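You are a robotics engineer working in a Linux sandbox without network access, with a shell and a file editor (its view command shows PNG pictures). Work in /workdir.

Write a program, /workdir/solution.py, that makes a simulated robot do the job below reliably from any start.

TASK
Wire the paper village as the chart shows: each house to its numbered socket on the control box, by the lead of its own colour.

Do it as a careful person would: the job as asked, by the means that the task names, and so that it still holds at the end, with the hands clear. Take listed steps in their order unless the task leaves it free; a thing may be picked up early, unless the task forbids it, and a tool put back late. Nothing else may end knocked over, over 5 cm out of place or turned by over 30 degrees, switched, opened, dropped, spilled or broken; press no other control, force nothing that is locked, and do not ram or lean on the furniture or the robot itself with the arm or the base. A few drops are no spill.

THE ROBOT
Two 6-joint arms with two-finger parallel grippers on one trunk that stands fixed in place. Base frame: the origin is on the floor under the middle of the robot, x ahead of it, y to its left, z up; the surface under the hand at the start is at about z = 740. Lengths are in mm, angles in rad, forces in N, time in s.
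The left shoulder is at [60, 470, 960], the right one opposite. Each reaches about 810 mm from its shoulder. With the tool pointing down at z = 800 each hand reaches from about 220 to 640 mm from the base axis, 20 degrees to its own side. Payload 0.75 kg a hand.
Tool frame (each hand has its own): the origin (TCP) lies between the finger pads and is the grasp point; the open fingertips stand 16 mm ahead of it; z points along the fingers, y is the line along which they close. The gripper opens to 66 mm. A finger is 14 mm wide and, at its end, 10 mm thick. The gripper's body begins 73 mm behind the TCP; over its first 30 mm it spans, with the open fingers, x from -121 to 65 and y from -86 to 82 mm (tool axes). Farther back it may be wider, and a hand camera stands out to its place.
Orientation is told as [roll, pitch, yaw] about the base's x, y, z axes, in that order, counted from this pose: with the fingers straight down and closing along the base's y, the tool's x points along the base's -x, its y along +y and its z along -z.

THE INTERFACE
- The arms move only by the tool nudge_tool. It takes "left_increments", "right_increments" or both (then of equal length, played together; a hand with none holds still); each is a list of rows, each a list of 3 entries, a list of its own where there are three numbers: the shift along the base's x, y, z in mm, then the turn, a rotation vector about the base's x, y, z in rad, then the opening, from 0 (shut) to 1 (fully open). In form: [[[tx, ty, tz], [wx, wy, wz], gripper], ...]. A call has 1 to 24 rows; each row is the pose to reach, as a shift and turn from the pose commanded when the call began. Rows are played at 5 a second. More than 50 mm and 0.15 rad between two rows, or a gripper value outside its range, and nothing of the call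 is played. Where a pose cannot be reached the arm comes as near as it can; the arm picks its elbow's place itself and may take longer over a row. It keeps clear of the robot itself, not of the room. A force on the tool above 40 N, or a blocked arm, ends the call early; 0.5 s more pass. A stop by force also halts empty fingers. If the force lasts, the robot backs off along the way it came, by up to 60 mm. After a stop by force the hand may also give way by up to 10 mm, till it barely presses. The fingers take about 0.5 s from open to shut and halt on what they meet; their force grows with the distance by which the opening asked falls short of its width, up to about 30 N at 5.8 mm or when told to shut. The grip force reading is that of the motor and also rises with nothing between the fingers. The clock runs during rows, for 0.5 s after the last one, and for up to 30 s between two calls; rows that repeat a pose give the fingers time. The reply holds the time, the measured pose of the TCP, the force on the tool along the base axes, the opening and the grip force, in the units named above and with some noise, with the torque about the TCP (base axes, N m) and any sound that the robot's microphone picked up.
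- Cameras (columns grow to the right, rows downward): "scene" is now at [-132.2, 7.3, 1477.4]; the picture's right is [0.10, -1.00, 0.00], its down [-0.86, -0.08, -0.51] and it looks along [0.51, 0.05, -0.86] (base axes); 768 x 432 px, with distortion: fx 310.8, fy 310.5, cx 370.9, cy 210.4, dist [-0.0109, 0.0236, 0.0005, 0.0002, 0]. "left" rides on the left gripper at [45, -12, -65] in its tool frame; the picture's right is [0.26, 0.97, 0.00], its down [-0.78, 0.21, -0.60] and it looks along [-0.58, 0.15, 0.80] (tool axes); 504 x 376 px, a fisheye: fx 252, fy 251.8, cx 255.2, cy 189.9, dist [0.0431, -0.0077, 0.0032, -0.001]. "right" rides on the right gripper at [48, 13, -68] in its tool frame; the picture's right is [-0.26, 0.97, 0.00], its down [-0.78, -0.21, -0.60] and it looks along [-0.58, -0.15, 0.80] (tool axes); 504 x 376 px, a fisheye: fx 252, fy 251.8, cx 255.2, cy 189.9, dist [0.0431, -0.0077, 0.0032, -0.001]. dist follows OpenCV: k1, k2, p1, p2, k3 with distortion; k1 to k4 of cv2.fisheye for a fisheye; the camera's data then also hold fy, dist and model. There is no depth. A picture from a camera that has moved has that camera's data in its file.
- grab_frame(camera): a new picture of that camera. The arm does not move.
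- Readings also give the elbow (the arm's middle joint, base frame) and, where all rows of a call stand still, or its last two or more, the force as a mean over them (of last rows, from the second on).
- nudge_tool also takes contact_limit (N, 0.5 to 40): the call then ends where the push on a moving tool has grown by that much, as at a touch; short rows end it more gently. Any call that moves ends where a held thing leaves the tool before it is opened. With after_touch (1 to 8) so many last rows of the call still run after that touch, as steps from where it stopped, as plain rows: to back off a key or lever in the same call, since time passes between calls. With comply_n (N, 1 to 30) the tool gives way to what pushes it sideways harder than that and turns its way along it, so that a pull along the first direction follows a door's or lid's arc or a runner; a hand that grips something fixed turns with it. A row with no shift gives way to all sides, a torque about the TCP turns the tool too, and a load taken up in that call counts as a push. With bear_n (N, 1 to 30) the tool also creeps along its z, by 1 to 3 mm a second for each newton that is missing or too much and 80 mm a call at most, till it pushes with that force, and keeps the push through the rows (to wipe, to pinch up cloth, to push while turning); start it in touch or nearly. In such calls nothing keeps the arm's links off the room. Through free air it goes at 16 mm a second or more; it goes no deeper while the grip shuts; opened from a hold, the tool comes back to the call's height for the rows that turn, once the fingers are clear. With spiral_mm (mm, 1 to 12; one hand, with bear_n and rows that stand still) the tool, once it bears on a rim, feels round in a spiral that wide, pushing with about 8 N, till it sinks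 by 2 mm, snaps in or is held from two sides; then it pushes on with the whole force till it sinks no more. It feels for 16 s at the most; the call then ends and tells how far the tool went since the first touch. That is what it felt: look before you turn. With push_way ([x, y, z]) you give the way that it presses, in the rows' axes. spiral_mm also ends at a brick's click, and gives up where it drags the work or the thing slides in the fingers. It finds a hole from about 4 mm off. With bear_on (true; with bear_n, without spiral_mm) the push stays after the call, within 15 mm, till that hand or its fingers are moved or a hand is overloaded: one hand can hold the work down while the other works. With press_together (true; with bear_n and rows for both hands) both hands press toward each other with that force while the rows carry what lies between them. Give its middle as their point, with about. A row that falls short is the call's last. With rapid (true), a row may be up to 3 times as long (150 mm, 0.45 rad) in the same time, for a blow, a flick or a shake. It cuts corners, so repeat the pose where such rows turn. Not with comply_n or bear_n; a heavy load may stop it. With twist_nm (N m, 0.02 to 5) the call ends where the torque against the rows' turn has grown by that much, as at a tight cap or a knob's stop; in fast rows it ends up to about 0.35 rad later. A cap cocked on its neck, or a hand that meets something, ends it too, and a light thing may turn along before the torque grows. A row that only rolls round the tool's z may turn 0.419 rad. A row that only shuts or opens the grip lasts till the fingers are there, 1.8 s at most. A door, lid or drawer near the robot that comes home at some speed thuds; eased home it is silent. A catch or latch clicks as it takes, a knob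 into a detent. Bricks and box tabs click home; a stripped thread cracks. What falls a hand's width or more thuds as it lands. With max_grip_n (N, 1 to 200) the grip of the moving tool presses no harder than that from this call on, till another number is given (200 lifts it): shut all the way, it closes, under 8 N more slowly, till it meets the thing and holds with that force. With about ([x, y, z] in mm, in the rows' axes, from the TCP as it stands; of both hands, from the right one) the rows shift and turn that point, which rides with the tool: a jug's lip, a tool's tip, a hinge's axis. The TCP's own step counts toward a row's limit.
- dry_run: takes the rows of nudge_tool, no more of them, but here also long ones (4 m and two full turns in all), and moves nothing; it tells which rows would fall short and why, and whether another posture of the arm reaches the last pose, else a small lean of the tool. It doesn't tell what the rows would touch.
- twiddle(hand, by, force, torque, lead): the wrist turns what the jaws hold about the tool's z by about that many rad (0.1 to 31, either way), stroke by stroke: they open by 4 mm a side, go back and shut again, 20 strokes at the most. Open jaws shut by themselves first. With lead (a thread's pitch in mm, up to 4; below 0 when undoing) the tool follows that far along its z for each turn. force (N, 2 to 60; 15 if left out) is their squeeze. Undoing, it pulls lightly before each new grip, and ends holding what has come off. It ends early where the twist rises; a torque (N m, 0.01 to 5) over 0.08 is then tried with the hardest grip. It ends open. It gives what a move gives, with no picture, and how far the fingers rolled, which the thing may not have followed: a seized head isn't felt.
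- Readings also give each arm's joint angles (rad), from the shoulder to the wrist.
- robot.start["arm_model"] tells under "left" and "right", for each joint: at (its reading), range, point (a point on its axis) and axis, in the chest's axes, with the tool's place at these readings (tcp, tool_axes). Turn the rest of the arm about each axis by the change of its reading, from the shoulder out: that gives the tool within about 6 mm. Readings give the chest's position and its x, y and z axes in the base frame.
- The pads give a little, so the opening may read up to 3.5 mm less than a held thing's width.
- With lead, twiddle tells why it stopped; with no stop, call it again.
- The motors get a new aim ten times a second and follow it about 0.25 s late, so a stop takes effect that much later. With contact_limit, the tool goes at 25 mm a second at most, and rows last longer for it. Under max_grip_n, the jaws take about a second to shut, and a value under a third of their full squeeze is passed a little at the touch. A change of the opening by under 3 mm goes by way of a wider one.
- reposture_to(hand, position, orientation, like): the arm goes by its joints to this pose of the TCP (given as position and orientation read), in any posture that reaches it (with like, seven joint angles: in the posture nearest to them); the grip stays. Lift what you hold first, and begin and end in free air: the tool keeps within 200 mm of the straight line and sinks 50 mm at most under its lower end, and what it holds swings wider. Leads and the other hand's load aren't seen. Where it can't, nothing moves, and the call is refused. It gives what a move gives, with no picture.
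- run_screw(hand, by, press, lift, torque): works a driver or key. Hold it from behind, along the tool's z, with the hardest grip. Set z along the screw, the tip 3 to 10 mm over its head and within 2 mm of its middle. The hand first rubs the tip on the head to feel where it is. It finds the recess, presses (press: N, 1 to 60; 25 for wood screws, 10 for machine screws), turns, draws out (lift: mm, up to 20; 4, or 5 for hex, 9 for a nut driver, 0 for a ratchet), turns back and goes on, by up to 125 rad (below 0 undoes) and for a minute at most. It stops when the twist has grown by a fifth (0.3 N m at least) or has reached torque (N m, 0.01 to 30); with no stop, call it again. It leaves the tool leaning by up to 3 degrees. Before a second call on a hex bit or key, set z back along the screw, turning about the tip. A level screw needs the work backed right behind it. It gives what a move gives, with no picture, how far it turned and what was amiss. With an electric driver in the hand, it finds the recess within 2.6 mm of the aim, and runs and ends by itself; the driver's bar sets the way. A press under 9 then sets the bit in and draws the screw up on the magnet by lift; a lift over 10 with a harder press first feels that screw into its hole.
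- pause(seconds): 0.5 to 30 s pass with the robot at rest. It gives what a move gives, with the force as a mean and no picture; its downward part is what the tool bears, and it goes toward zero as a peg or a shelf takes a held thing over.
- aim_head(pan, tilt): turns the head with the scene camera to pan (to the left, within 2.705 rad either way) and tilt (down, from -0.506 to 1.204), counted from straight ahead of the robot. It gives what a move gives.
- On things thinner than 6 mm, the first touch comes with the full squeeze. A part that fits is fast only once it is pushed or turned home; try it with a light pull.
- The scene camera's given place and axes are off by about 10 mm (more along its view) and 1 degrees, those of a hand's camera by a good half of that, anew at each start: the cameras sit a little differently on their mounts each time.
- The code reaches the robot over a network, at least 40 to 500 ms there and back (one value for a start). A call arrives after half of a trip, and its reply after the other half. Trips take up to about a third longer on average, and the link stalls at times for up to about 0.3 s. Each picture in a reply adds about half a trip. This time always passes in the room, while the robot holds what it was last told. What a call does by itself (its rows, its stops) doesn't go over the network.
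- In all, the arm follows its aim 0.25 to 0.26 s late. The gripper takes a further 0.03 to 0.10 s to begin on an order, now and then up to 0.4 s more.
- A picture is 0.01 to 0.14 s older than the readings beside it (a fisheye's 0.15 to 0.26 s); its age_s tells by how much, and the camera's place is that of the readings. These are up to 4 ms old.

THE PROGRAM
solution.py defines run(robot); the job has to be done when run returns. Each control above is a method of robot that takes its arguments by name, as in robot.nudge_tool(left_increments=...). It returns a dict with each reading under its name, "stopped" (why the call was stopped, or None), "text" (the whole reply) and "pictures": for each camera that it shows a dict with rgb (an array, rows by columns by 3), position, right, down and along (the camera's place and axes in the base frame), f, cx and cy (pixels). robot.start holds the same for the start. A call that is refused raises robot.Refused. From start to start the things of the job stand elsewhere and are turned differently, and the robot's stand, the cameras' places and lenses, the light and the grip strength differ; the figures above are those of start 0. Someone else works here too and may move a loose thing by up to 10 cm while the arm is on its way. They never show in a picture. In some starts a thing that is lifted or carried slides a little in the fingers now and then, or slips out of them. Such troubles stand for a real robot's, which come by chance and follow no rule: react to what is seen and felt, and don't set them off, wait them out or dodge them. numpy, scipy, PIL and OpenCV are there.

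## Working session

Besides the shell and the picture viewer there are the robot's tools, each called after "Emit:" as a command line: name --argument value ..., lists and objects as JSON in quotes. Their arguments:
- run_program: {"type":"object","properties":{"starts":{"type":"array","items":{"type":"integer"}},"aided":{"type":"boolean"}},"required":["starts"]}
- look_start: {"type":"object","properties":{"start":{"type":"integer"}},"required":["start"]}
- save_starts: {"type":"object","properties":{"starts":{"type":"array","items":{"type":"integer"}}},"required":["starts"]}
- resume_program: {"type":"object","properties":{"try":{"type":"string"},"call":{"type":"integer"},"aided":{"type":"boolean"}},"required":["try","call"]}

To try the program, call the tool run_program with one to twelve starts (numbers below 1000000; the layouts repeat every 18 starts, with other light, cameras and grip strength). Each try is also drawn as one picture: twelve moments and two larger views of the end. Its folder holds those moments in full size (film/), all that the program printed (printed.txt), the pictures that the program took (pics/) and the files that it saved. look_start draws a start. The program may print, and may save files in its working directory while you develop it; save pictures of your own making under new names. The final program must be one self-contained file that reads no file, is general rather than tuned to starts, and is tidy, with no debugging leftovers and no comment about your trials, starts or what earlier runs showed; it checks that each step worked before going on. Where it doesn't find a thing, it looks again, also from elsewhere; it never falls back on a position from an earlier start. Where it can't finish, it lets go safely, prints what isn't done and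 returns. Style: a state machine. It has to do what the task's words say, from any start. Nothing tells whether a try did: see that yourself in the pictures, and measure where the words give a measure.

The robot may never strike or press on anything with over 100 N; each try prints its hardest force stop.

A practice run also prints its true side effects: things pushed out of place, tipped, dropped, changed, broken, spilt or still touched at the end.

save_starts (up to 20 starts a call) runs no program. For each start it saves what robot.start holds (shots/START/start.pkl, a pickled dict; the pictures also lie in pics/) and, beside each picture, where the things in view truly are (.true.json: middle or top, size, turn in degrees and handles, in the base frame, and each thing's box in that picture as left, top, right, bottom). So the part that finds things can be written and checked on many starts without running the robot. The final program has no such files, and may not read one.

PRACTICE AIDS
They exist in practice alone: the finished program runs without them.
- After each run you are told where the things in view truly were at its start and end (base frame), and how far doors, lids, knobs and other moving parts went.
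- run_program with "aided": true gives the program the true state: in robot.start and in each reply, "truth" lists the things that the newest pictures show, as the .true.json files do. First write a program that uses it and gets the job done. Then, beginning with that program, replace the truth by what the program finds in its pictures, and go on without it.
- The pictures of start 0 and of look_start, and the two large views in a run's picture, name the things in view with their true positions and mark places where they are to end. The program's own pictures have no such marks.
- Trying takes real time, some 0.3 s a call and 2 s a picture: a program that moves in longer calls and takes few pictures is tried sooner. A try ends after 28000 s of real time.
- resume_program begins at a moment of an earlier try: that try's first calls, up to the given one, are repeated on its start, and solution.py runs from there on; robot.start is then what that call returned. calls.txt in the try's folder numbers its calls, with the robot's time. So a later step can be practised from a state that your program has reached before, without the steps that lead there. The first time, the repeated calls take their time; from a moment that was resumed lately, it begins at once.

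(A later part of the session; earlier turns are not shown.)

```bash
cd /workdir/dev; cat build.sh; wc -l parts/*.py; cat parts/p8*.py
```

```text
#!/bin/sh
cd /workdir/dev; cat parts/p*.py > /workdir/solution.py
[ "$1" = final ] || cat trace.py >> /workdir/solution.py
python -m py_compile /workdir/solution.py
  136 parts/p1_base.py
  129 parts/p2_arm.py
  125 parts/p3_see.py
  103 parts/p4_cal.py
  264 parts/p5_plug.py
   46 parts/p6_chart.py
  194 parts/p7_room.py
  508 parts/p8_job.py
 1505 total


# ---------------------------------------------------------------- the job

MOST_ROUNDS = 70
MOST_HINDRANCES = 20
ROW_LIMIT = 24
SEAT_GAP = 3.0
DOUBTFUL_GAP = 1.5
FREE = np.zeros(3)
PUSH_PROFILE = np.array([0.3, 0.5, 0.7, 0.9, 1.0, 1.0, 1.0, 0.7, 0.4, 0.1])
LOOKOUTS = ((-130, 220, 1030, -15, -11, 0), (-60, 260, 980, 10, -15, 0), (-130, 260, 1000, 15, -32, 0),
            (-100, 140, 940, 0, -8, 0))


def degrees_pose(x, y, z, yaw, lean, roll):
    return np.r_[x, y, z, np.radians([yaw, lean, roll])]


class Hindered(Exception):
    """A motion was stopped, or there is no way for it."""


class Wiring:
    """The state machine. Each state is a method that returns the next state, or None at the end."""

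    def __init__(self, robot):
        self.robot = robot
        self.arms = [Arm(side, robot.start) for side in SIDES]
        self.views = []
        self.village = None
        self.wanted = {}
        self.seated = set()
        self.heard = set()
        self.inspected = False
        self.counts = Counter()
        self.bad_places = {colour: np.zeros((0, 3)) for colour in COLOURS}
        self.table = self.step = self.hold = None

    def run(self):
        state = self.find_village
        while state:
            try:
                state = state()
            except (Hindered, self.robot.Refused) as trouble:
                print("hindered:", trouble)
                self.counts["hindrances"] += 1
                state = self.recover if self.counts["hindrances"] < MOST_HINDRANCES + 5 else self.report

    # ------------------------------------------------------------ moving and looking

    @property
    def room(self):
        return Room(self.village, self.seated)

    def send(self, rows):
        reply = self.robot.nudge_tool(**{arm.side + "_increments": rows[arm] for arm in rows})
        self.heard.update(re.findall(r"snap|pop", " ".join(re.findall(r"heard:.*", reply["text"]))))
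        for arm in self.arms:
            arm.read(reply)
        if reply["stopped"]:
            for arm in rows:
                arm.note_stop()
            raise Hindered(reply["stopped"])

    def move(self, corners, pace=35, bearing=FREE):
        """Move these arms together, each through its corners, by at most pace mm a row."""
        if not corners:
            return
        paths = {arm: route([arm.origin(), *map(arm.unwound, poses)], pace) for arm, poses in corners.items()}
        rows = np.arange(max(map(len, paths.values())) + 1)
        for part in np.array_split(rows, -(-len(rows) // ROW_LIMIT)):
            self.send({arm: arm.rows(path[np.minimum(part, len(path) - 1)], bearing, 0.0)
                       for arm, path in paths.items()})

    def travel(self, goals, pace=35):
        ways = {arm: self.room.way(arm, goal) for arm, goal in goals.items()
                if np.abs((arm.pose() - arm.unwound(goal)) * [1, 1, 1, 100, 100, 100]).max() > 8}
        if any(way is None for way in ways.values()):
            raise Hindered("no free way")
        self.move(ways, pace)

    def settle(self, arm, pose, tolerance):
        for _ in range(3):
            if np.abs(arm.pose() - pose)[:3].max() < tolerance:
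                break
            self.move({arm: [pose]}, 15)

    def set_fingers(self, arm, opening):
        arm.opening = opening
        self.send({arm: [[[0, 0, 0], [0, 0, 0], opening / FULL_OPENING]] * 2})

    def look(self, arm):
        return View(arm, self.robot.grab_frame(camera=arm.side)["pictures"][arm.side])

    def look_and_adjust(self, arm):
        view = self.look(arm)
        view.holes = match_holes(view, self.village, 12)
        view.note_holes()
        if view.holes:
            self.village = adjust(self.arms, self.village)
            view.update()
        return view

    def look_for_plugs(self, arm, colour):
        view = self.look_and_adjust(arm)
        table = Table(self.village, self.seated, [colour])
        table.add(view)
        return table.plugs(colour)

    def beside(self, x, y, z, yaw, lean, roll):
        """For both arms, poses mirrored about the middle of the row of houses; x and y count from there."""
        poses = {}
        for arm in self.arms:
            for further in range(0, 200, 15):
                place = [x, HOLE_Y[[0, -1]].mean() + arm.sign * (y + further), z - TABLE_Z]
                poses[arm] = degrees_pose(*from_village(self.village, np.array(place)),
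                                          arm.sign * yaw, lean, arm.sign * roll)
                if arm.reaches(poses[arm]):
                    break
        return poses

    def make_room(self, arm, places):
        """Park the other arm clear of the places where this one is going to work."""
        for other, perch in self.beside(*LOOKOUTS[0]).items():
            if other is not arm:
                perch[1] = other.sign * max(other.sign * perch[1], *(other.sign * place[1] + 260 for place in places))
                self.travel({other: perch})

    def holding(self):
        return not isinstance(self.step, Tug) and self.step.arm.opening == 0 and 8 < self.step.arm.width < 14.5

    def shun(self, place):
        self.bad_places[self.step.colour] = np.vstack([self.bad_places[self.step.colour], place])

    def setback(self, what):
        print(f"{self.step.colour} lead: {what}")
        self.counts[self.step.colour] += 1

    # ------------------------------------------------------------ states: getting to know the scene

    def find_village(self):
        again = self.counts["surveys"]
        self.counts["surveys"] += 1
        if again > 2:
            return self.finish
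        for arm in self.arms:
            arm.forget_corrections()
        self.views = [View(arm, self.robot.start["pictures"][arm.side]) for arm in self.arms]
        for x, y, z, lean in ((400, 0, 990, 55), (360, 0, 900, 40), (330, -70, 920, 35), (330, 70, 920, 35)):
            self.move({arm: [degrees_pose(x, y + arm.sign * (130 + 30 * again) - 30, z, 0, lean - 8 * again, 0)]
                       for arm in self.arms})
            for arm in self.arms:
                view = self.look(arm)
                view.holes = match_row_of_holes(view)
                self.views.append(view)
            if z < 950 and all(any(view.holes for view in self.views if view.arm is arm) for arm in self.arms):
                break
        best = max(self.views, key=lambda view: len(view.holes))
        if not best.holes:
            return self.find_village
        places = best.on_plane(np.array(list(best.holes.values())), (TABLE_Z + HOLE_Z) * UP, UP)
        guess = np.r_[(places - HOLES[list(best.holes)]).mean(0), 0.0]
        self.village = calibrate(self.arms, self.views, guess)
        return self.measure_arms

    def measure_arms(self):
        for place in ((-110, 260, 850, -25, 22, 8), (-110, 190, 830, 40, 25, -15), (-110, 250, 815, 70, 12, -20),
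                      (-130, 270, 900, 0, 5, 10)):
            self.travel(self.beside(*place))
            self.views += [self.look(arm) for arm in self.arms]
        self.village = calibrate(self.arms, self.views, self.village)
        for arm in self.arms:
            if len(arm.sightings) < 10:
                return self.find_village
            arm.white = white_of([view for view in self.views if view.arm is arm], self.village)
        return self.read_chart

    def read_chart(self):
        for place in (None, (-90, 130, 1010, 0, 60, 0), (-60, 240, 1040, -15, 50, 0), (-130, 170, 960, 15, 55, 0)):
            if place:
                self.travel(self.beside(*place))
                self.views += [self.look_and_adjust(arm) for arm in self.arms]
            houses = house_colours(self.views, self.village)
            readings = Counter(tuple(row) for row in (chart_colours(view, self.village) for view in self.views) if row)
            if houses and readings:
                sockets = readings.most_common(1)[0][0]
                self.wanted = dict(zip(HOUSES + SOCKETS, houses + list(sockets)))
                print("houses:", *houses, "- sockets 1 to 5:", *sockets)
                self.views = []
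                return self.look_over_table
        return self.find_village

    # ------------------------------------------------------------ states: what to do next

    def holes_of(self, colour, seated):
        return [hole for hole in self.wanted if self.wanted[hole] == colour and (hole in self.seated) == seated]

    def look_over_table(self):
        self.step = None
        self.counts["rounds"] += 1
        if "pop" in self.heard or len(self.seated) == len(HOLES):
            return self.inspect
        if self.counts["rounds"] > MOST_ROUNDS:
            return self.finish
        loose = Counter(colour for hole, colour in self.wanted.items() if hole not in self.seated)
        begun = {colour for colour in loose if loose[colour] == 1}
        self.table = Table(self.village, self.seated, begun if begun and not self.counts["searches"] else loose)
        for place in LOOKOUTS:
            self.travel(self.beside(*place))
            for arm in self.arms:
                self.table.add(self.look(arm))
            found = {colour: self.table.plugs(colour)[:loose[colour]] for colour in self.table.colours}
            picks = {plug: self.picks_of(plug, plugs) for plugs in found.values() for plug in plugs}
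            if sum(plug.likeness > 0.54 and bool(picks[plug]) for plug in picks) == sum(map(loose.get, found)):
                break
        if any(not found[colour] for colour in begun) and not self.inspected:
            return self.inspect
        self.step = self.choose_step(found, picks)
        if self.step:
            self.inspected = False
            return self.approach if isinstance(self.step, Pick) else self.tug
        self.counts["searches"] += 1
        return self.inspect if self.counts["searches"] < 5 else self.finish

    def choose_step(self, found, picks):
        """Free the plugs that can't be picked up, then take the leads in turn from the village outward."""
        steps = []
        for colour, plugs in found.items():
            stuck = [plug.centre for plug in plugs if not picks[plug]]
            anchors = from_village(self.village, HOLES[self.holes_of(colour, True)])
            unseen = 2 - len(anchors) - len(plugs)
            rank = 4 * self.counts[colour] + 15 * unseen - 60 * len(anchors) - 20 * bool(stuck)
            steps += [(rank + min(self.village[0] - plug.centre[0] for plug in plugs) / 6 + pick.cost / 3, pick)
                      for plug in plugs for pick in picks[plug]]
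            if not plugs and self.inspected:
                stuck, rank = self.table.far_end(colour, anchors), rank + 100
            if stuck:
                cable = self.table.cable(colour)
                tugs = [Tug(self.room, arm, self.table, colour, cable, np.array(stuck), anchors,
                            self.bad_places[colour]) for arm in self.arms]
                steps += [(rank + 10 * self.counts[colour, "tugs"] - 5 + min(tug.cost, 200) / 10, tug)
                          for tug in tugs if np.isfinite(tug.cost)]
        return min(steps, key=lambda entry: entry[0])[1] if steps else None

    def picks_of(self, plug, plugs):
        """The possible picks of this plug; their cost includes the ways of the whole lead and the crowding."""
        tries = (np.linalg.norm(self.bad_places[plug.colour] - plug.centre, axis=1) < 25).sum()
        holes = self.holes_of(plug.colour, False)
        places = dict(zip(holes, from_village(self.village, HOLES[holes])))
        picks = []
        for arm, hole in product(self.arms, holes if tries < 2 else []):
            pick = Pick(self.room, arm, plug, hole, 1.5)
            pick.cost += np.linalg.norm(plug.centre - places[hole]) / 15
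            pick.cost += 2.5 * max(0, 7 - room_for_fingers(self.table, plug.colour, plug.centre, plug.yaw))
            for other, other_hole in product(set(plugs) - {plug}, set(holes) - {hole}):
                pick.cost += np.linalg.norm(other.centre - places[other_hole]) / 15
                pick.cost += max(0, np.linalg.norm(other.centre - places[hole]) - LEAD_LENGTH) / 5
            if np.isfinite(pick.cost):
                picks.append(pick)
        return picks

    # ------------------------------------------------------------ states: one plug

    def touch_down(self):
        """From above the step's place, set the fingertips lightly on the table and shut them."""
        step, arm = self.step, self.step.arm
        self.move({arm: [step.pose(25), step.pose(11)]}, 15)
        self.settle(arm, step.pose(11), 3.0)
        for above in (-2.5, -5.5, -8.5):
            self.move({arm: [step.pose(above)]}, 6, -UP)
            if arm.load > 5.5:
                break
        if arm.load > 15:
            self.send({arm: arm.rows([arm.origin()] * 2, -UP, 10 - arm.load)})
        self.set_fingers(arm, 0)

    def tug(self):
        step, arm = self.step, self.step.arm
        self.counts[step.colour, "tugs"] += 1
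        self.shun(step.point)
        self.make_room(arm, [step.point, step.target])
        arm.opening = PICK_OPENING
        self.travel({arm: step.pose(HOVER)})
        view = self.look_and_adjust(arm)
        self.table.add(view)
        points, yaws, doubts = self.table.cable(step.colour, [view])
        misses = np.linalg.norm(points - step.point, axis=1) + 4 * doubts
        misses[~can_pick(self.room, arm, points, np.full_like(yaws, step.yaw), step.stance)] = np.inf
        if (misses < 22).any():
            step.point = points[misses.argmin()]
        self.touch_down()
        if arm.width > 0.5:
            self.move({arm: step.path()}, 20)
        else:
            self.setback("cable not gripped")
        self.set_fingers(arm, PICK_OPENING)
        return self.look_over_table

    def approach(self):
        arm, colour, hole = self.step.arm, self.step.colour, self.step.hole
        self.make_room(arm, [self.step.plug.centre, from_village(self.village, HOLES[hole])])
        arm.opening = PICK_OPENING
        for _ in range(3):
            expected = self.step.plug
            self.travel({arm: self.step.pose(HOVER)})
            plugs = self.look_for_plugs(arm, colour)
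            plug = min(plugs, key=lambda plug: expected.off_sight(plug.centre), default=None)
            if plug is None or np.linalg.norm(plug.centre - expected.centre) > 130:
                break
            plug.meet(expected)
            self.step = Pick(self.room, arm, plug, hole)
            if np.isinf(self.step.cost):
                break
            if np.linalg.norm(plug.centre - expected.centre) < 20 and abs(wrap(plug.yaw - expected.yaw)) < 0.3:
                return self.grasp
        self.setback("no plug where it can be picked up")
        self.shun(expected.centre)
        return self.look_over_table

    def grasp(self):
        step, arm = self.step, self.step.arm
        self.touch_down()
        if not self.holding():
            self.setback("plug not gripped")
            self.shun(step.plug.centre)
            self.set_fingers(arm, PICK_OPENING)
            self.move({arm: [step.pose(HOVER)]}, 15)
            return self.look_over_table
        self.move({arm: [step.pose(HOVER)]}, 15)
        self.hold = Hold(step.stance[0])
        self.hold.measure(self.look(arm), step.colour)
        return self.carry if self.can_seat() else self.lay_down

    def seating_roll(self):
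        return roll_for(self.room, self.step.arm, self.step.hole, self.hold.centre, self.hold.lean)

    def can_seat(self):
        return self.holding() and self.hold.is_sound() and self.seating_roll() is not None

    def at_hole(self, gap, aside=0.0, above=0.0):
        return plug_pose(self.village, self.step.hole, self.hold.centre, self.hold.lean, self.seating_roll(),
                         [-gap, aside, above])

    def gap(self):
        """By how many mm the held plug is short of its seat."""
        return (self.at_hole(0) - self.step.arm.pose())[:3] @ heading(self.village[3])

    def press(self, gaps, forces, aside, above):
        """Bring the held plug to these gaps, a row for each, bearing toward the hole with these forces."""
        arm, seat = self.step.arm, self.at_hole(0, aside, above)
        path = np.array([shifted(seat, -gap * heading(self.village[3])) for gap in gaps])
        try:
            self.send({arm: arm.rows(path, heading(self.village[3]), forces)})
        except Hindered as stop:
            print("push ended early:", stop)

    def push(self, aside=0.0, above=0.0):
        """Push the held plug home if its pin has found the hole. Returns whether it snapped in."""
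        self.heard.discard("snap")
        for force, inside in ((12, PIN - 0.5), (20, PIN - 2.5)):
            if self.holding() and self.gap() < inside and "snap" not in self.heard:
                self.press([5, 3, 1, 0, 0, 0, 0, 0, 0, 0], force * PUSH_PROFILE, aside, above)
        return "snap" in self.heard

    def carry(self):
        self.travel({self.step.arm: self.at_hole(PIN + 24, above=20)}, 25)
        return self.insert

    def insert(self):
        step, arm = self.step, self.step.arm
        for aside, above in ((0, 0), (0, 0), (1.5, 1), (-1.5, 1), (0, -1.5), (0, 2.5)):
            self.move({arm: [self.at_hole(PIN + 16, above=-3)]}, 12)
            self.hold.measure(self.look_and_adjust(arm), step.colour)
            if not self.can_seat():
                break
            for gap in (PIN + 9, PIN + 3):
                self.move({arm: [self.at_hole(gap, aside, above)]}, 8)
            self.press([11, 9.5, 8, 6.5, 6.5, 6.5], [0, 0, 1.5, 3, 3, 3], aside, above)
            if self.push(aside, above) or self.gap() < 1.5 or not self.holding():
                return self.let_go
            self.move({arm: [self.at_hole(PIN + 22)]}, 8)
        self.setback("plug didn't go in")
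        return self.lay_down

    def push_home(self):
        """Grip a plug that stands out from its seat, and push it in."""
        step, arm = self.step, self.step.arm
        self.counts[step.hole, "pushes"] += 1
        self.hold = Hold(step.lean)
        goal = self.at_hole(step.gap)
        over = shifted(goal, -HOVER * frame_of(goal)[1][:, 2])
        self.make_room(arm, [goal])
        arm.opening = PICK_OPENING
        self.travel({arm: over})
        self.settle(arm, over, 3.0)
        self.move({arm: [goal]}, 10)
        self.settle(arm, goal, 2.0)
        self.set_fingers(arm, 0)
        if self.push() or self.gap() < 4 or not self.holding():
            return self.let_go
        self.move({arm: [self.at_hole(PIN + 22)]}, 8)
        return self.insert

    def let_go(self):
        step, arm = self.step, self.step.arm
        self.set_fingers(arm, 20)
        self.move({arm: [shifted(arm.pose(), -35 * arm.frame()[1][:, 2])]}, 12)
        gap = gap_of(self.look(arm), self.village, step.hole, step.colour)
        if gap is None or gap > SEAT_GAP:
            self.setback("plug not seen in its seat")
            return self.inspect
        self.seated.add(step.hole)
        return self.look_over_table

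    def lay_down(self):
        """Lay the held plug on a free place from which it is easy to pick up for its hole."""
        step, arm, room = self.step, self.step.arm, self.room
        if not self.holding():
            self.setback("plug lost")
            self.set_fingers(arm, PICK_OPENING)
            return self.inspect
        spots = grid(self.village[0] - np.arange(70, TABLE_DEPTH - 55, 12), self.village[1] + np.arange(-440, 340, 25),
                     [LYING_Z], np.radians([-70, -35, 0, 35, 70]))
        centres, yaws = spots[:, :3], spots[:, 3]
        here = arm.pose()
        costs = np.linalg.norm(centres - here[:3], axis=1) / 50 + np.abs(wrap(yaws - here[3]))
        costs += 1.5 * np.maximum(14 - room_for_fingers(self.table, step.colour, centres, yaws), 0)
        costs += 4 * (np.linalg.norm(centres[:, None] - self.bad_places[step.colour], axis=2) < 40).sum(1)
        for anchor in from_village(self.village, HOLES[self.holes_of(step.colour, True)]):
            costs += np.maximum(np.linalg.norm(centres - anchor, axis=1) - 400, 0)
        usual, stance = np.radians([25, 0]), np.array([np.clip(here[4], 0.1, 0.7), 0.0])
        takers = [can_pick(room, other, centres, yaws + turned, usual, 5.0) for other in self.arms
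                  if usual_roll(room, other, step.hole, usual[0]) is not None for turned in (-0.25, 0.25)]
        costs += 100 * ~np.reshape(takers, (-1, 2, len(costs))).all(1).any(0)
        costs += 1000 * ~can_pick(room, arm, centres, yaws, stance)
        centre, yaw = centres[costs.argmin()], yaws[costs.argmin()]
        if isinstance(step, Pick):
            self.shun(step.plug.centre)
        self.travel({arm: pick_pose(centre - 20 * heading(yaw), yaw, stance, HOVER)}, 25)
        self.move({arm: [pick_pose(centre, yaw, stance, 2)]}, 10, -UP)
        self.set_fingers(arm, PICK_OPENING)
        self.move({arm: [pick_pose(centre, yaw, stance, HOVER)]}, 15)
        return self.look_over_table

    # ------------------------------------------------------------ states: troubles and the end

    def recover(self):
        """After a stop: back off, lay down what is held, and see what still holds."""
        step = self.step
        if step:
            self.counts[step.colour] += 1
            if self.holding() and self.counts["hindrances"] % 3:
                pose = step.arm.pose()
                self.move({step.arm: [shifted(pose, 10 * UP - 25 * heading(pose[3]))]}, 8)
                return self.lay_down
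            self.set_fingers(step.arm, PICK_OPENING)
        self.move({arm: [shifted(arm.pose(), -35 * arm.frame()[1][:, 2])] for arm in self.arms
                   if arm.pose()[2] < TABLE_Z + 200}, 12)
        if self.counts["hindrances"] > MOST_HINDRANCES:
            return self.finish
        return self.inspect if self.wanted else self.find_village

    def inspect(self):
        """See anew which plugs are seated, and whether one has to be pushed home."""
        self.step = None
        self.heard.clear()
        self.inspected = True
        views = []
        for place in ((-30, 290, 930, 0, 0, 0), (-30, 130, 930, 0, 0, 0), (-90, 220, 890, 0, 15, 0)):
            self.travel(self.beside(*place))
            views += [self.look(arm) for arm in self.arms]
        gaps = {}
        for hole, colour in self.wanted.items():
            seen = [gap for gap in (gap_of(view, self.village, hole, colour) for view in views) if gap is not None]
            if seen:
                gaps[hole] = np.mean(seen)
        self.seated = {hole for hole in gaps if gaps[hole] < SEAT_GAP}
        for hole in sorted(gaps, key=gaps.get, reverse=True):
            pushes = self.counts[hole, "pushes"]
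            if gaps[hole] > (SEAT_GAP if pushes else DOUBTFUL_GAP) and pushes < 4:
                room = Room(self.village, self.seated - {hole})
                nudges = [Nudge(room, arm, self.wanted[hole], hole, gaps[hole]) for arm in self.arms]
                self.step = min(nudges, key=lambda nudge: nudge.cost - nudge.arm.sign * HOLE_Y[hole] / 1e4)
                if np.isfinite(self.step.cost):
                    self.seated.discard(hole)
                    return self.push_home
        return self.finish if len(self.seated) == len(HOLES) else self.look_over_table

    def finish(self):
        self.step = None
        if self.wanted:
            self.travel(self.beside(*LOOKOUTS[0]))
        return self.report

    def report(self):
        if not self.wanted:
            print("not done: couldn't make out the village and its chart; nothing is wired")
        elif len(self.seated) == len(HOLES):
            print("done: every house is wired to its socket")
        for hole in sorted(set(self.wanted) - self.seated):
            place = "its house" if hole in HOUSES else f"socket {SOCKETS.index(hole) + 1}"
            print(f"not done: the {self.wanted[hole]} lead isn't plugged into {place}")
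        return None


def run(robot):
    Wiring(robot).run()
```

```bash
cd /workdir/dev; cat parts/p7*.py
```

```text
# ---------------------------------------------------------------- room to move

STAND_BLOCKS = [[[-300, -900, 0], [172, 900, 835]], [[-300, -900, 0], [900, -625, 2000]],
                [[0, 400, 0], [130, 540, 1010]], [[0, -540, 0], [130, -400, 1010]]]
VILLAGE_BLOCKS = ([[[-3, -450, 0], [130, 340, 12]], [[0, -425, 0], [110, 315, 52]], [[0, -102, 0], [110, 102, 66]],
                   [[-300, 490, 0], [300, 900, 70]]]
                  + [[[8, y - 46, 0], [100, y + 46, 147]] for y in HOLE_Y[HOUSES]]
                  + [[[45, y - 20, 0], [85, y + 20, 170]] for y in HOLE_Y[HOUSES]])
HAND_BODY = np.vstack([grid([-22, 30], np.linspace(-84, 84, 9), [-73, -103]),
                       grid([50, 67], [-28, 28], [-70, -88]),
                       grid([-40, 0, 40], [-40, 40], [-150, -200]),
                       grid([-55, -120], [-21, 21], [-110]), grid([-97], [-21, 21], [-98])])
BODY_MARGIN = 5.0


def hand_points(opening):
    """Points on the hand's surface in the tool frame, and the margin that each is given."""
    fingers = [[sx * (7 + 0.3 * back), sy * (opening / 2 + 9 + 0.3 * back), 16 - back]
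               for back in (0, 10, 20, 32, 50) for sx in (-1, 1) for sy in (-1, 1)]
    return np.vstack([fingers, HAND_BODY]), np.r_[np.zeros(len(fingers)), np.full(len(HAND_BODY), BODY_MARGIN)]


def distance_to(blocks, points):
    x, y, z = np.moveaxis(points, -1, 0)
    return np.min([np.maximum(np.maximum(np.maximum(x0 - x, x - x1), np.maximum(y0 - y, y - y1)),
                              np.maximum(z0 - z, z - z1)) for (x0, y0, z0), (x1, y1, z1) in blocks], axis=0)


class Room:
    """What the hands have to keep clear of: the village with its seated plugs, the table and the robot's stand."""

    def __init__(self, village, seated):
        self.village = village
        self.blocks = VILLAGE_BLOCKS + [[HOLES[hole] - [44, 9, 9], HOLES[hole] + [0, 9, 9]] for hole in seated]

    def clearance(self, poses, opening):
        tcp, tool = frame_of(poses)
        points, margins = hand_points(opening)
        points = tcp[..., None, :] + points @ transposed(tool)
        distance = np.minimum(distance_to(self.blocks, to_village(self.village, points)),
                              distance_to(STAND_BLOCKS, points))
        over_table = np.where(margins > 0, points[..., 2] - TABLE_Z - 10, np.inf)
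        return (np.minimum(distance, over_table) - margins).min(-1)

    def allows(self, arm, poses, opening, margin=0.0):
        return arm.reaches(poses) & (self.clearance(poses, opening) > margin)

    def way(self, arm, goal):
        """The corners of the best way from the hand's pose to the goal, over the leads; None if there is none."""
        start, goal = arm.pose(), arm.unwound(goal)
        opening = max(arm.opening, arm.width)
        middle = self.village[0] - TABLE_DEPTH / 2
        allowed = min(0, self.clearance(np.array([start, goal]), opening).min()) - 2
        close_by = np.linalg.norm((goal - start)[:2]) < 40 and abs(goal[3] - start[3]) < 0.45
        heights = (0, 860, 950) if close_by else (860, 900, 950)
        best, least = None, np.inf
        for height, pull_start, pull_goal in product(heights, (0, 0.3, 0.7), (0, 0.3, 0.7)):
            corners = [np.r_[end[0] + pull * (middle - end[0]), end[1], max(end[2], height), end[3:]]
                       for end, pull in ((start, pull_start), (goal, pull_goal))]
            poses = route([start, *corners, goal], 15)
            clearance = self.clearance(poses, opening)
            cost = len(poses) + 0.3 * np.maximum(25 - clearance, 0).sum() + 20 * (~arm.reaches(poses)).sum()
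            if clearance.min() > allowed and cost < least:
                best, least = [*corners, goal], cost
        return best


# ---------------------------------------------------------------- poses for picking and plugging

PICK_OPENING = 24.0
HOVER = 45.0
PLUG_STANCES = np.radians(grid(np.arange(5, 36, 5), np.arange(-20, 21, 5)))
CABLE_STANCES = np.radians([[5, 0], [20, 0], [5, -10], [5, 10]])
ROLLS = np.radians([0, -5, 5, -10, 10, -15, 15, -20, 20, -25, 25, -30, 30])
DETOUR_COST = 20.0


def pick_pose(centre, yaw, stance, above):
    """The pose with the fingers astride a lying plug, so many mm above where their tips meet the table.

    A stance is the lean and the roll of the hand.
    """
    yaw, lean, roll = np.broadcast_arrays(yaw, stance[..., 0], stance[..., 1])
    depth = (5 * np.cos(lean) + 7 * np.sin(lean)) * np.cos(roll) + 13 * np.abs(np.sin(roll))
    rise = depth - (LYING_Z - TABLE_Z) + above
    upward = UP - np.tan(roll)[..., None] * heading(yaw + np.pi / 2)
    point = centre - BEHIND_CENTRE * heading(yaw) + rise[..., None] * upward
    return np.concatenate([point, np.stack([yaw, lean, roll], -1)], -1)


def can_pick(room, arm, centre, yaw, stance, margin=0.0):
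    return np.all([room.allows(arm, pick_pose(centre, yaw, stance, above), PICK_OPENING, margin)
                   for above in (0, HOVER / 2, HOVER)], axis=0)


def plug_pose(village, hole, held_at, lean, roll, offset):
    """The pose that brings the held plug in line with the hole, this far from its seat in the village's axes."""
    pose = np.r_[from_village(village, HOLES[hole] - [PLUG_HALF, 0, 0] + offset), village[3], lean, roll]
    return shifted(pose, frame_of(pose)[1] @ (GRASP - held_at))


def roll_for(room, arm, hole, held_at, lean):
    """The least roll with which the arm can seat the plug, or None."""
    poses = np.array([[plug_pose(room.village, hole, held_at, lean, roll, [-gap, 0, 0]) for gap in (2, 30)]
                      for roll in ROLLS])
    possible = room.allows(arm, poses, 14).all(1)
    return ROLLS[possible.argmax()] if possible.any() else None


def usual_roll(room, arm, hole, lean):
    return roll_for(room, arm, hole, Hold(lean).centre, lean)


def room_for_fingers(table, colour, centres, yaws):
    """The least distance from where the fingers and the plug would be to a lead of another colour."""
    along, across = grid([-10, -3, 4], [-13, -6, 0, 6, 13]).T[..., None]
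    yaws = np.asarray(yaws)[..., None]
    points = centres[..., None, :] + along * heading(yaws) + across * heading(yaws + np.pi / 2)
    return table.room_at(colour, points).min(-1)


class Pick:
    """The best way for one arm to pick up a plug for a hole: straight to it, or only to a better place."""

    def __init__(self, room, arm, plug, hole, margin=0.0):
        self.arm, self.plug, self.hole, self.colour = arm, plug, hole, plug.colour
        leans, rolls = np.degrees(PLUG_STANCES.T)
        costs = ((leans - 25) / 10) ** 2 + (rolls / 8) ** 2
        costs[~can_pick(room, arm, plug.centre, plug.yaw, PLUG_STANCES, margin)] = np.inf
        detours = np.full(len(costs), DETOUR_COST)
        for lean in np.unique(leans[np.isfinite(costs)]):
            roll = usual_roll(room, arm, hole, np.radians(lean))
            if roll is not None:
                detours[leans == lean] = (np.degrees(roll) / 12) ** 2
        best = (costs + detours).argmin()
        self.stance, self.cost = PLUG_STANCES[best], costs[best] + detours[best]

    def pose(self, above):
        return pick_pose(self.plug.centre, self.plug.yaw, self.stance, above)


class Nudge:
    """The best way for one arm to grip a plug that sits in its hole, so as to push it home."""

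    def __init__(self, room, arm, colour, hole, gap):
        self.arm, self.colour, self.hole, self.gap = arm, colour, hole, gap
        self.cost, self.lean = np.inf, None
        for lean in np.radians([25, 30, 20, 35, 15, 40]):
            roll = usual_roll(room, arm, hole, lean)
            if roll is not None and abs(roll) < self.cost:
                self.cost, self.lean = abs(roll), lean


class Tug:
    """The best way for one arm to draw plugs that can't be picked up into the open by their cable."""

    LIFT = 80.0

    def __init__(self, room, arm, table, colour, cable, plugs, anchors, shunned):
        self.arm, self.colour, self.cost = arm, colour, np.inf
        points, yaws, doubts = cable
        lengths = np.tile(lengths_along(points, np.vstack([plugs, anchors])), 2)
        to_plugs, to_anchors = lengths[:len(plugs)], lengths[len(plugs):]
        points, yaws = np.vstack([points, points]), np.r_[yaws, yaws + np.pi]
        targets = points + 60 * unit(points[:, None] - plugs + 1e-6).mean(1)
        front = room.village[0]
        pull = 180 * np.sign(front - TABLE_DEPTH / 2 - plugs[:, 0].mean())
        targets[:, 0] = np.clip(targets[:, 0] + pull, front - TABLE_DEPTH + 60, front - 90)
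        targets[:, 2] = LYING_Z
        costs = (((to_plugs - 140) / 70) ** 2).mean(0) + (points[:, 2] - LYING_Z) / 25 + 5 * np.tile(doubts, 2)
        costs += np.maximum(100 - np.linalg.norm(targets - points, axis=1), 0) / 10
        costs += 1.5 * np.maximum(8 - room_for_fingers(table, colour, points, yaws), 0)
        costs += 8 * (cdist(points, shunned) < 25).sum(1)
        for anchor, length in zip(anchors, to_anchors):
            slack = np.minimum(length, LEAD_LENGTH - to_plugs[0]) - 30
            costs += np.maximum(np.linalg.norm(targets - anchor, axis=1) - slack, 0) / 8
        for extra, stance in enumerate(CABLE_STANCES):
            possible = can_pick(room, arm, points, yaws, stance, 3.0)
            possible &= room.allows(arm, pick_pose(targets, yaws, stance, 20), PICK_OPENING)
            twist = np.abs(arm.solve(pick_pose(points, yaws, stance, 0))[0][:, 5] - arm.joints[5])
            total = np.r_[np.where(possible, costs + 2 * extra + 0.3 * twist, np.inf), np.inf]
            i = total.argmin()
            if total[i] < self.cost:
                self.cost, self.point, self.target, self.yaw = total[i], points[i], targets[i], yaws[i]
                self.stance = stance

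    def pose(self, above):
        return pick_pose(self.point, self.yaw, self.stance, above)

    def path(self):
        top = self.pose(max(self.LIFT + LYING_Z - self.point[2], 30))
        return [top, *(pick_pose(self.target, self.yaw, self.stance, above) for above in (self.LIFT, 20))]
```

```bash
cd /workdir/dev; cat parts/p5*.py
```

```text
# ---------------------------------------------------------------- colours and plugs

# hue and its tolerance in degrees, the chroma that counts in full, and the range of saturation
COLOURS = {"red": (3, 16, 100, 0.3, 1.2), "yellow": (49, 20, 110, 0.3, 1.2), "green": (130, 35, 55, 0.1, 1.2),
           "blue": (217, 25, 90, 0.2, 1.2), "pink": (-27, 24, 45, 0.0, 0.55)}
PLUG_RADIUS = 6.0
PLUG_HALF = 12.0
PIN = 10.0
BEHIND_CENTRE = 3.0
LEAD_LENGTH = 490.0
LYING_Z = TABLE_Z + 6.5


def tints_of(rgb):
    """For each lead's colour, how fully each pixel has it."""
    hue, saturation, value = cv2.split(cv2.cvtColor(np.float32(rgb), cv2.COLOR_RGB2HSV))
    tints = {}
    for name, (middle, tolerance, full, low, high) in COLOURS.items():
        weight = np.exp(-(((hue - middle + 180) % 360 - 180) / tolerance) ** 4)
        weight *= np.clip(np.minimum(saturation - low, high - saturation) / 0.12, 0, 1)
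        tints[name] = np.tanh(1.3 * weight * saturation * value / full)
    return tints


def glare_of(rgb):
    """The tints of the light colours where strong light washes them out. They hold on the dark table alone."""
    red, green, blue = cv2.split(rgb)
    return {"pink": np.clip(np.min([red - 225, green - 165, blue - green + 18], axis=0) / 15, 0, 1),
            "yellow": np.clip(np.min([red - 205, green - 190, green - blue - 25], axis=0) / 20, 0, 1)}


def white_of(views, village):
    """The colour that the white plinths have in these pictures."""
    around = grid([0], [-9, 9], [-6, 0, 6])
    seen = [[np.median(sample(channel, view.pixels(from_village(village, HOLES[hole] + around))))
             for channel in cv2.split(view.rgb)] for view in views for hole in view.holes]
    white = np.median(unit(np.array(seen)), axis=0)
    return white / white.mean()


def climb(score, start, step):
    """The values near the start that give the highest score, and that score."""
    values, step = np.array(start, float), np.array(step, float)
    moves = grid(*[[0, -1, 1]] * len(values))
    for _ in range(5):
        for _ in range(8):
            scores = score(values + moves * step)
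            values = values + moves[scores.argmax()] * step
            if scores.argmax() == 0:
                break
        step = step / 2
    return values, scores.max()


def plug_likeness(view, tint, centres, axes):
    """How well the picture shows a plug of this tint at each centre, with its pin along the axis: 1 at best."""
    centres, axes = centres[:, None], axes[:, None]
    sight = unit(view.place - centres)
    facing = (sight * axes).sum(-1, keepdims=True)
    across = unit(np.cross(axes, sight))
    toward, ahead = np.cross(across, axes), np.cross(sight, across)
    points, normals = [], []
    for side in (-across, across):
        along = np.linspace(-9, 9, 5)[:, None]
        points.append(along * axes + PLUG_RADIUS * side)
        normals.append(np.repeat(side, len(along), axis=1))
    for end, angles in ((1, [30, 50, 70, 90, 110, 130, 150]), (-1, [25, 42, 138, 155])):
        cos, sin = np.cos(np.radians(angles))[:, None], np.sin(np.radians(angles))[:, None]
        points.append(end * PLUG_HALF * axes + PLUG_RADIUS * (cos * across - end * np.sign(facing) * sin * toward))
        normals.append(unit(np.abs(facing) * cos * across + end * sin * ahead))
    points, normals = centres + np.concatenate(points, 1), np.concatenate(normals, 1)

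    def at(places):
        return sample(tint, view.pixels(places))

    edges = [at(points - width * normals) - at(points + width * normals) for width in (0.6, 1.5, 3.5)]
    tail = at(centres - np.array([[16], [20], [24]]) * axes)
    return 0.85 * np.mean(edges, axis=(0, 2)) + 0.15 * tail.mean(1)


class Plug:
    """A loose plug, taken to lie on the table until a second sighting tells its height."""

    def __init__(self, view, colour, tint, near):
        def score(values):
            centres = np.column_stack([values[:, :2], np.full(len(values), LYING_Z)])
            return plug_likeness(view, tint, centres, heading(values[:, 2]))

        guesses = grid(near[0] + np.arange(-8, 9, 4), near[1] + np.arange(-8, 9, 4), np.arange(16) * np.pi / 8)
        values, self.likeness = climb(score, guesses[score(guesses).argmax()], [2, 2, 0.2])
        self.colour = colour
        self.centre = np.r_[values[:2], LYING_Z]
        self.yaw = wrap(values[2])
        self.distance = np.linalg.norm(view.place - self.centre)
        self.sight = unit(view.place - self.centre)

    def off_sight(self, points):
        """The distance of these points from the line along which the plug was seen."""
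        return np.linalg.norm(np.cross(points - self.centre, self.sight), axis=-1)

    def meet(self, other):
        """Raise the plug to where the lines of both sightings meet, if they do. Returns whether they do."""
        heights = np.arange(36.0)
        points = self.centre + np.outer(heights + LYING_Z - self.centre[2], self.sight / self.sight[2])
        misses = other.off_sight(points)
        best = (misses + 0.15 * heights).argmin()
        if misses[best] < 5 and heights[best] > 4:
            self.centre = points[best]
        return misses[best] < 5


def along_sight(eye, points, z):
    """Where the lines from the eye through these points have the height z."""
    return eye + (points - eye) * ((z - eye[2]) / (points[..., 2] - eye[2]))[..., None]


def plain_stretches(points):
    """Of the points of a lead's outline on the table, the middles and headings of the plain stretches of cable."""
    found = []
    for point in points[::6]:
        near = points[np.linalg.norm(points - point, axis=1) < 13, :2]
        if len(near) > 11:
            spread, ways = np.linalg.eigh(np.cov(near.T))
            if spread[0] < 6 and spread[1] > 35:
                found.append([*near.mean(0), LYING_Z, np.arctan2(ways[1, 1], ways[0, 1])])
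    found = np.reshape(found, (-1, 4))
    return found[:, :3], found[:, 3]


def lengths_along(points, ends):
    """The length of cable from each end to each of its points. Gaps between the points count for more."""
    nodes = np.vstack([ends, points])
    steps = cdist(nodes, nodes) + 0.01
    return dijkstra(steps * np.clip(steps / 25, 1, 3.5), indices=range(len(ends)))[:, len(ends):]


class Table:
    """The strip of table before the village as some pictures show it: the leads on it and their loose plugs."""

    CELL = 1.5
    CORNER = np.array([-TABLE_DEPTH - 18, -620.0, LYING_Z - TABLE_Z])
    SHAPE = (191, 672)
    HEIGHTS = np.arange(-4.0, 70.0, 2.0)

    def __init__(self, village, seated, colours):
        self.village, self.colours = village, colours
        self.seats = from_village(village, HOLES[sorted(seated)] - [PLUG_HALF, 0, 0])
        cells = grid(*map(np.arange, self.SHAPE), [0]).reshape(*self.SHAPE, 3)
        self.places = from_village(village, self.CORNER + self.CELL * cells)
        self.leads = {colour: {} for colour in COLOURS}
        self.sightings = []

    def cells_of(self, points):
        return (to_village(self.village, points) - self.CORNER)[..., :2] / self.CELL

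    def add(self, view):
        pixels = view.pixels(self.places).astype(np.float32)
        glare = glare_of(view.rgb)
        for colour in COLOURS:
            tint = np.maximum(view.tints[colour], glare.get(colour, 0))
            lead = self.leads[colour][view] = cv2.remap(tint, pixels, None, cv2.INTER_LINEAR) > 0.45
            thickness = cv2.distanceTransform(lead.astype(np.uint8), cv2.DIST_L2, 0) * self.CELL
            for _ in range(5 if colour in self.colours else 0):
                cell = np.unravel_index(thickness.argmax(), self.SHAPE)
                if thickness[cell] < 4.4:
                    break
                thickness[np.linalg.norm(self.places - self.places[cell], axis=-1) < 16] = 0
                plug = Plug(view, colour, tint, self.places[cell])
                if (plug.likeness > 0.45 and (self.cells_of(plug.centre) < self.SHAPE).all()
                        and view.shows(plug.centre) and (plug.off_sight(self.seats) > 11).all()):
                    self.sightings.append(plug)

    def plugs(self, colour):
        """The loose plugs of this colour, each by its best sighting, the surest first."""
        plugs = []
        for plug in sorted(self.sightings, key=lambda plug: plug.distance / 2000 - plug.likeness):
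            if plug.colour == colour and not any(np.linalg.norm(other.centre - plug.centre) < 20 or other.meet(plug)
                                                 for other in plugs):
                plugs.append(plug)
        return plugs

    def distance_to(self, lead, points):
        distances = np.minimum(cv2.distanceTransform((~lead).astype(np.uint8), cv2.DIST_L2, 3), 100)
        return sample(distances, self.cells_of(points)[..., ::-1]) * self.CELL

    def room_at(self, colour, points):
        """The distance from these points to the nearest lead of another colour."""
        others = [lead for name in COLOURS if name != colour for lead in self.leads[name].values()]
        return self.distance_to(np.any(others, axis=0), points)

    def cable(self, colour, views=None):
        """Points along this lead's cable, its heading at each, and the doubt left in each.

        A point is taken to lie on the table unless the other pictures clearly agree on a greater height.
        The red lead's blurred edge looks pink and is left out.
        """
        leads, found = self.leads[colour], []
        for view in views or leads:
            fringe = ndimage.binary_dilation(self.leads["red"][view], iterations=2) & (colour == "pink")
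            flat, yaws = plain_stretches(self.places[leads[view] & ~fringe])
            points = along_sight(view.place, flat[:, None], LYING_Z + self.HEIGHTS)
            misses = [self.distance_to(lead, along_sight(other.place, points, LYING_Z))
                      for other, lead in leads.items() if other is not view]
            agreement = np.clip(1 - np.array(misses) / 6, 0, 1).sum(0)
            best = np.arange(len(points)), (agreement - np.abs(self.HEIGHTS) / 100 - (self.HEIGHTS > 8)).argmax(1)
            found.append(np.column_stack([points[best], yaws, np.maximum(1.5 - agreement[best], 0)]))
        found = np.vstack(found)
        found[found[:, 2] <= LYING_Z + 8, 2] = LYING_Z
        return found[:, :3], found[:, 3], found[:, 4]

    def far_end(self, colour, known):
        """Where to suspect an unseen plug: where its cable runs off the table, else farthest from the known ends."""
        points = self.cable(colour)[0]
        if not len(points):
            return []
        depths = -to_village(self.village, points)[:, 0]
        if depths.max() > TABLE_DEPTH - 12:
            return [points[depths.argmax()]]
        return [points[lengths_along(points, known if len(known) else points[:1]).min(0).argmax()]]


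class Hold:
    """How a plug lies in the fingers: its centre in the tool frame and the fingers' lean toward its pin."""

    def __init__(self, lean):
        self.lean = lean
        self.offsets, self.likeness = np.array([BEHIND_CENTRE, 0.0, 0.0, 0.0]), 0.0
        self.centre = self.place(self.offsets)[0]

    def place(self, offsets):
        """The plug's centre and axis if it lies so far along, aside and up, and is tilted by so much."""
        along, aside, up, tilt = offsets.T[..., None]
        axes = np.cos(self.lean + tilt) * [-1, 0, 0] + np.sin(self.lean + tilt) * UP
        return GRASP + along * axes + aside * LEFT + up * np.cross(axes, LEFT), axes

    def measure(self, view, colour):
        tcp, tool = view.arm.chain.forward(view.joints + view.arm.errors[:6])

        def score(offsets):
            centres, axes = self.place(offsets)
            likeness = plug_likeness(view, view.tints[colour], tcp + centres @ tool.T, axes @ tool.T)
            oddness = (((offsets[:, :3] - [3, 0, -2]) / [10, 1, 2.5]) ** 2).sum(1)
            return likeness - 0.005 * oddness - 0.01 * np.log1p((offsets[:, 3] / 0.05) ** 2)

        guesses = grid(np.arange(-14, 17, 2), [0], [-6, -3, 0, 3, 6], np.radians(np.arange(-32, 33, 8)))
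        self.offsets, self.likeness = climb(score, guesses[score(guesses).argmax()], [1, 0.5, 1, 0.06])
        self.centre = self.place(self.offsets)[0]
        self.lean += self.offsets[3]

    def is_sound(self):
        along, _, up, _ = self.offsets
        return self.likeness > 0.35 and -4.5 < along < 11 and up > -6


def gap_of(view, village, hole, colour):
    """By how many mm a plug of this colour stands out from its seat in the hole; None if none shows there."""
    if not view.shows(from_village(village, HOLES[hole] - [PLUG_HALF, 0, 0])):
        return None
    tried = grid(-PLUG_HALF - np.arange(-4.0, 12.0, 0.5), [-1, 0, 1], [0])
    likeness = plug_likeness(view, view.tints[colour], from_village(village, HOLES[hole] + tried),
                             heading(np.full(len(tried), village[3])))
    return -PLUG_HALF - tried[likeness.argmax(), 0] if likeness.max() > 0.38 else None
```

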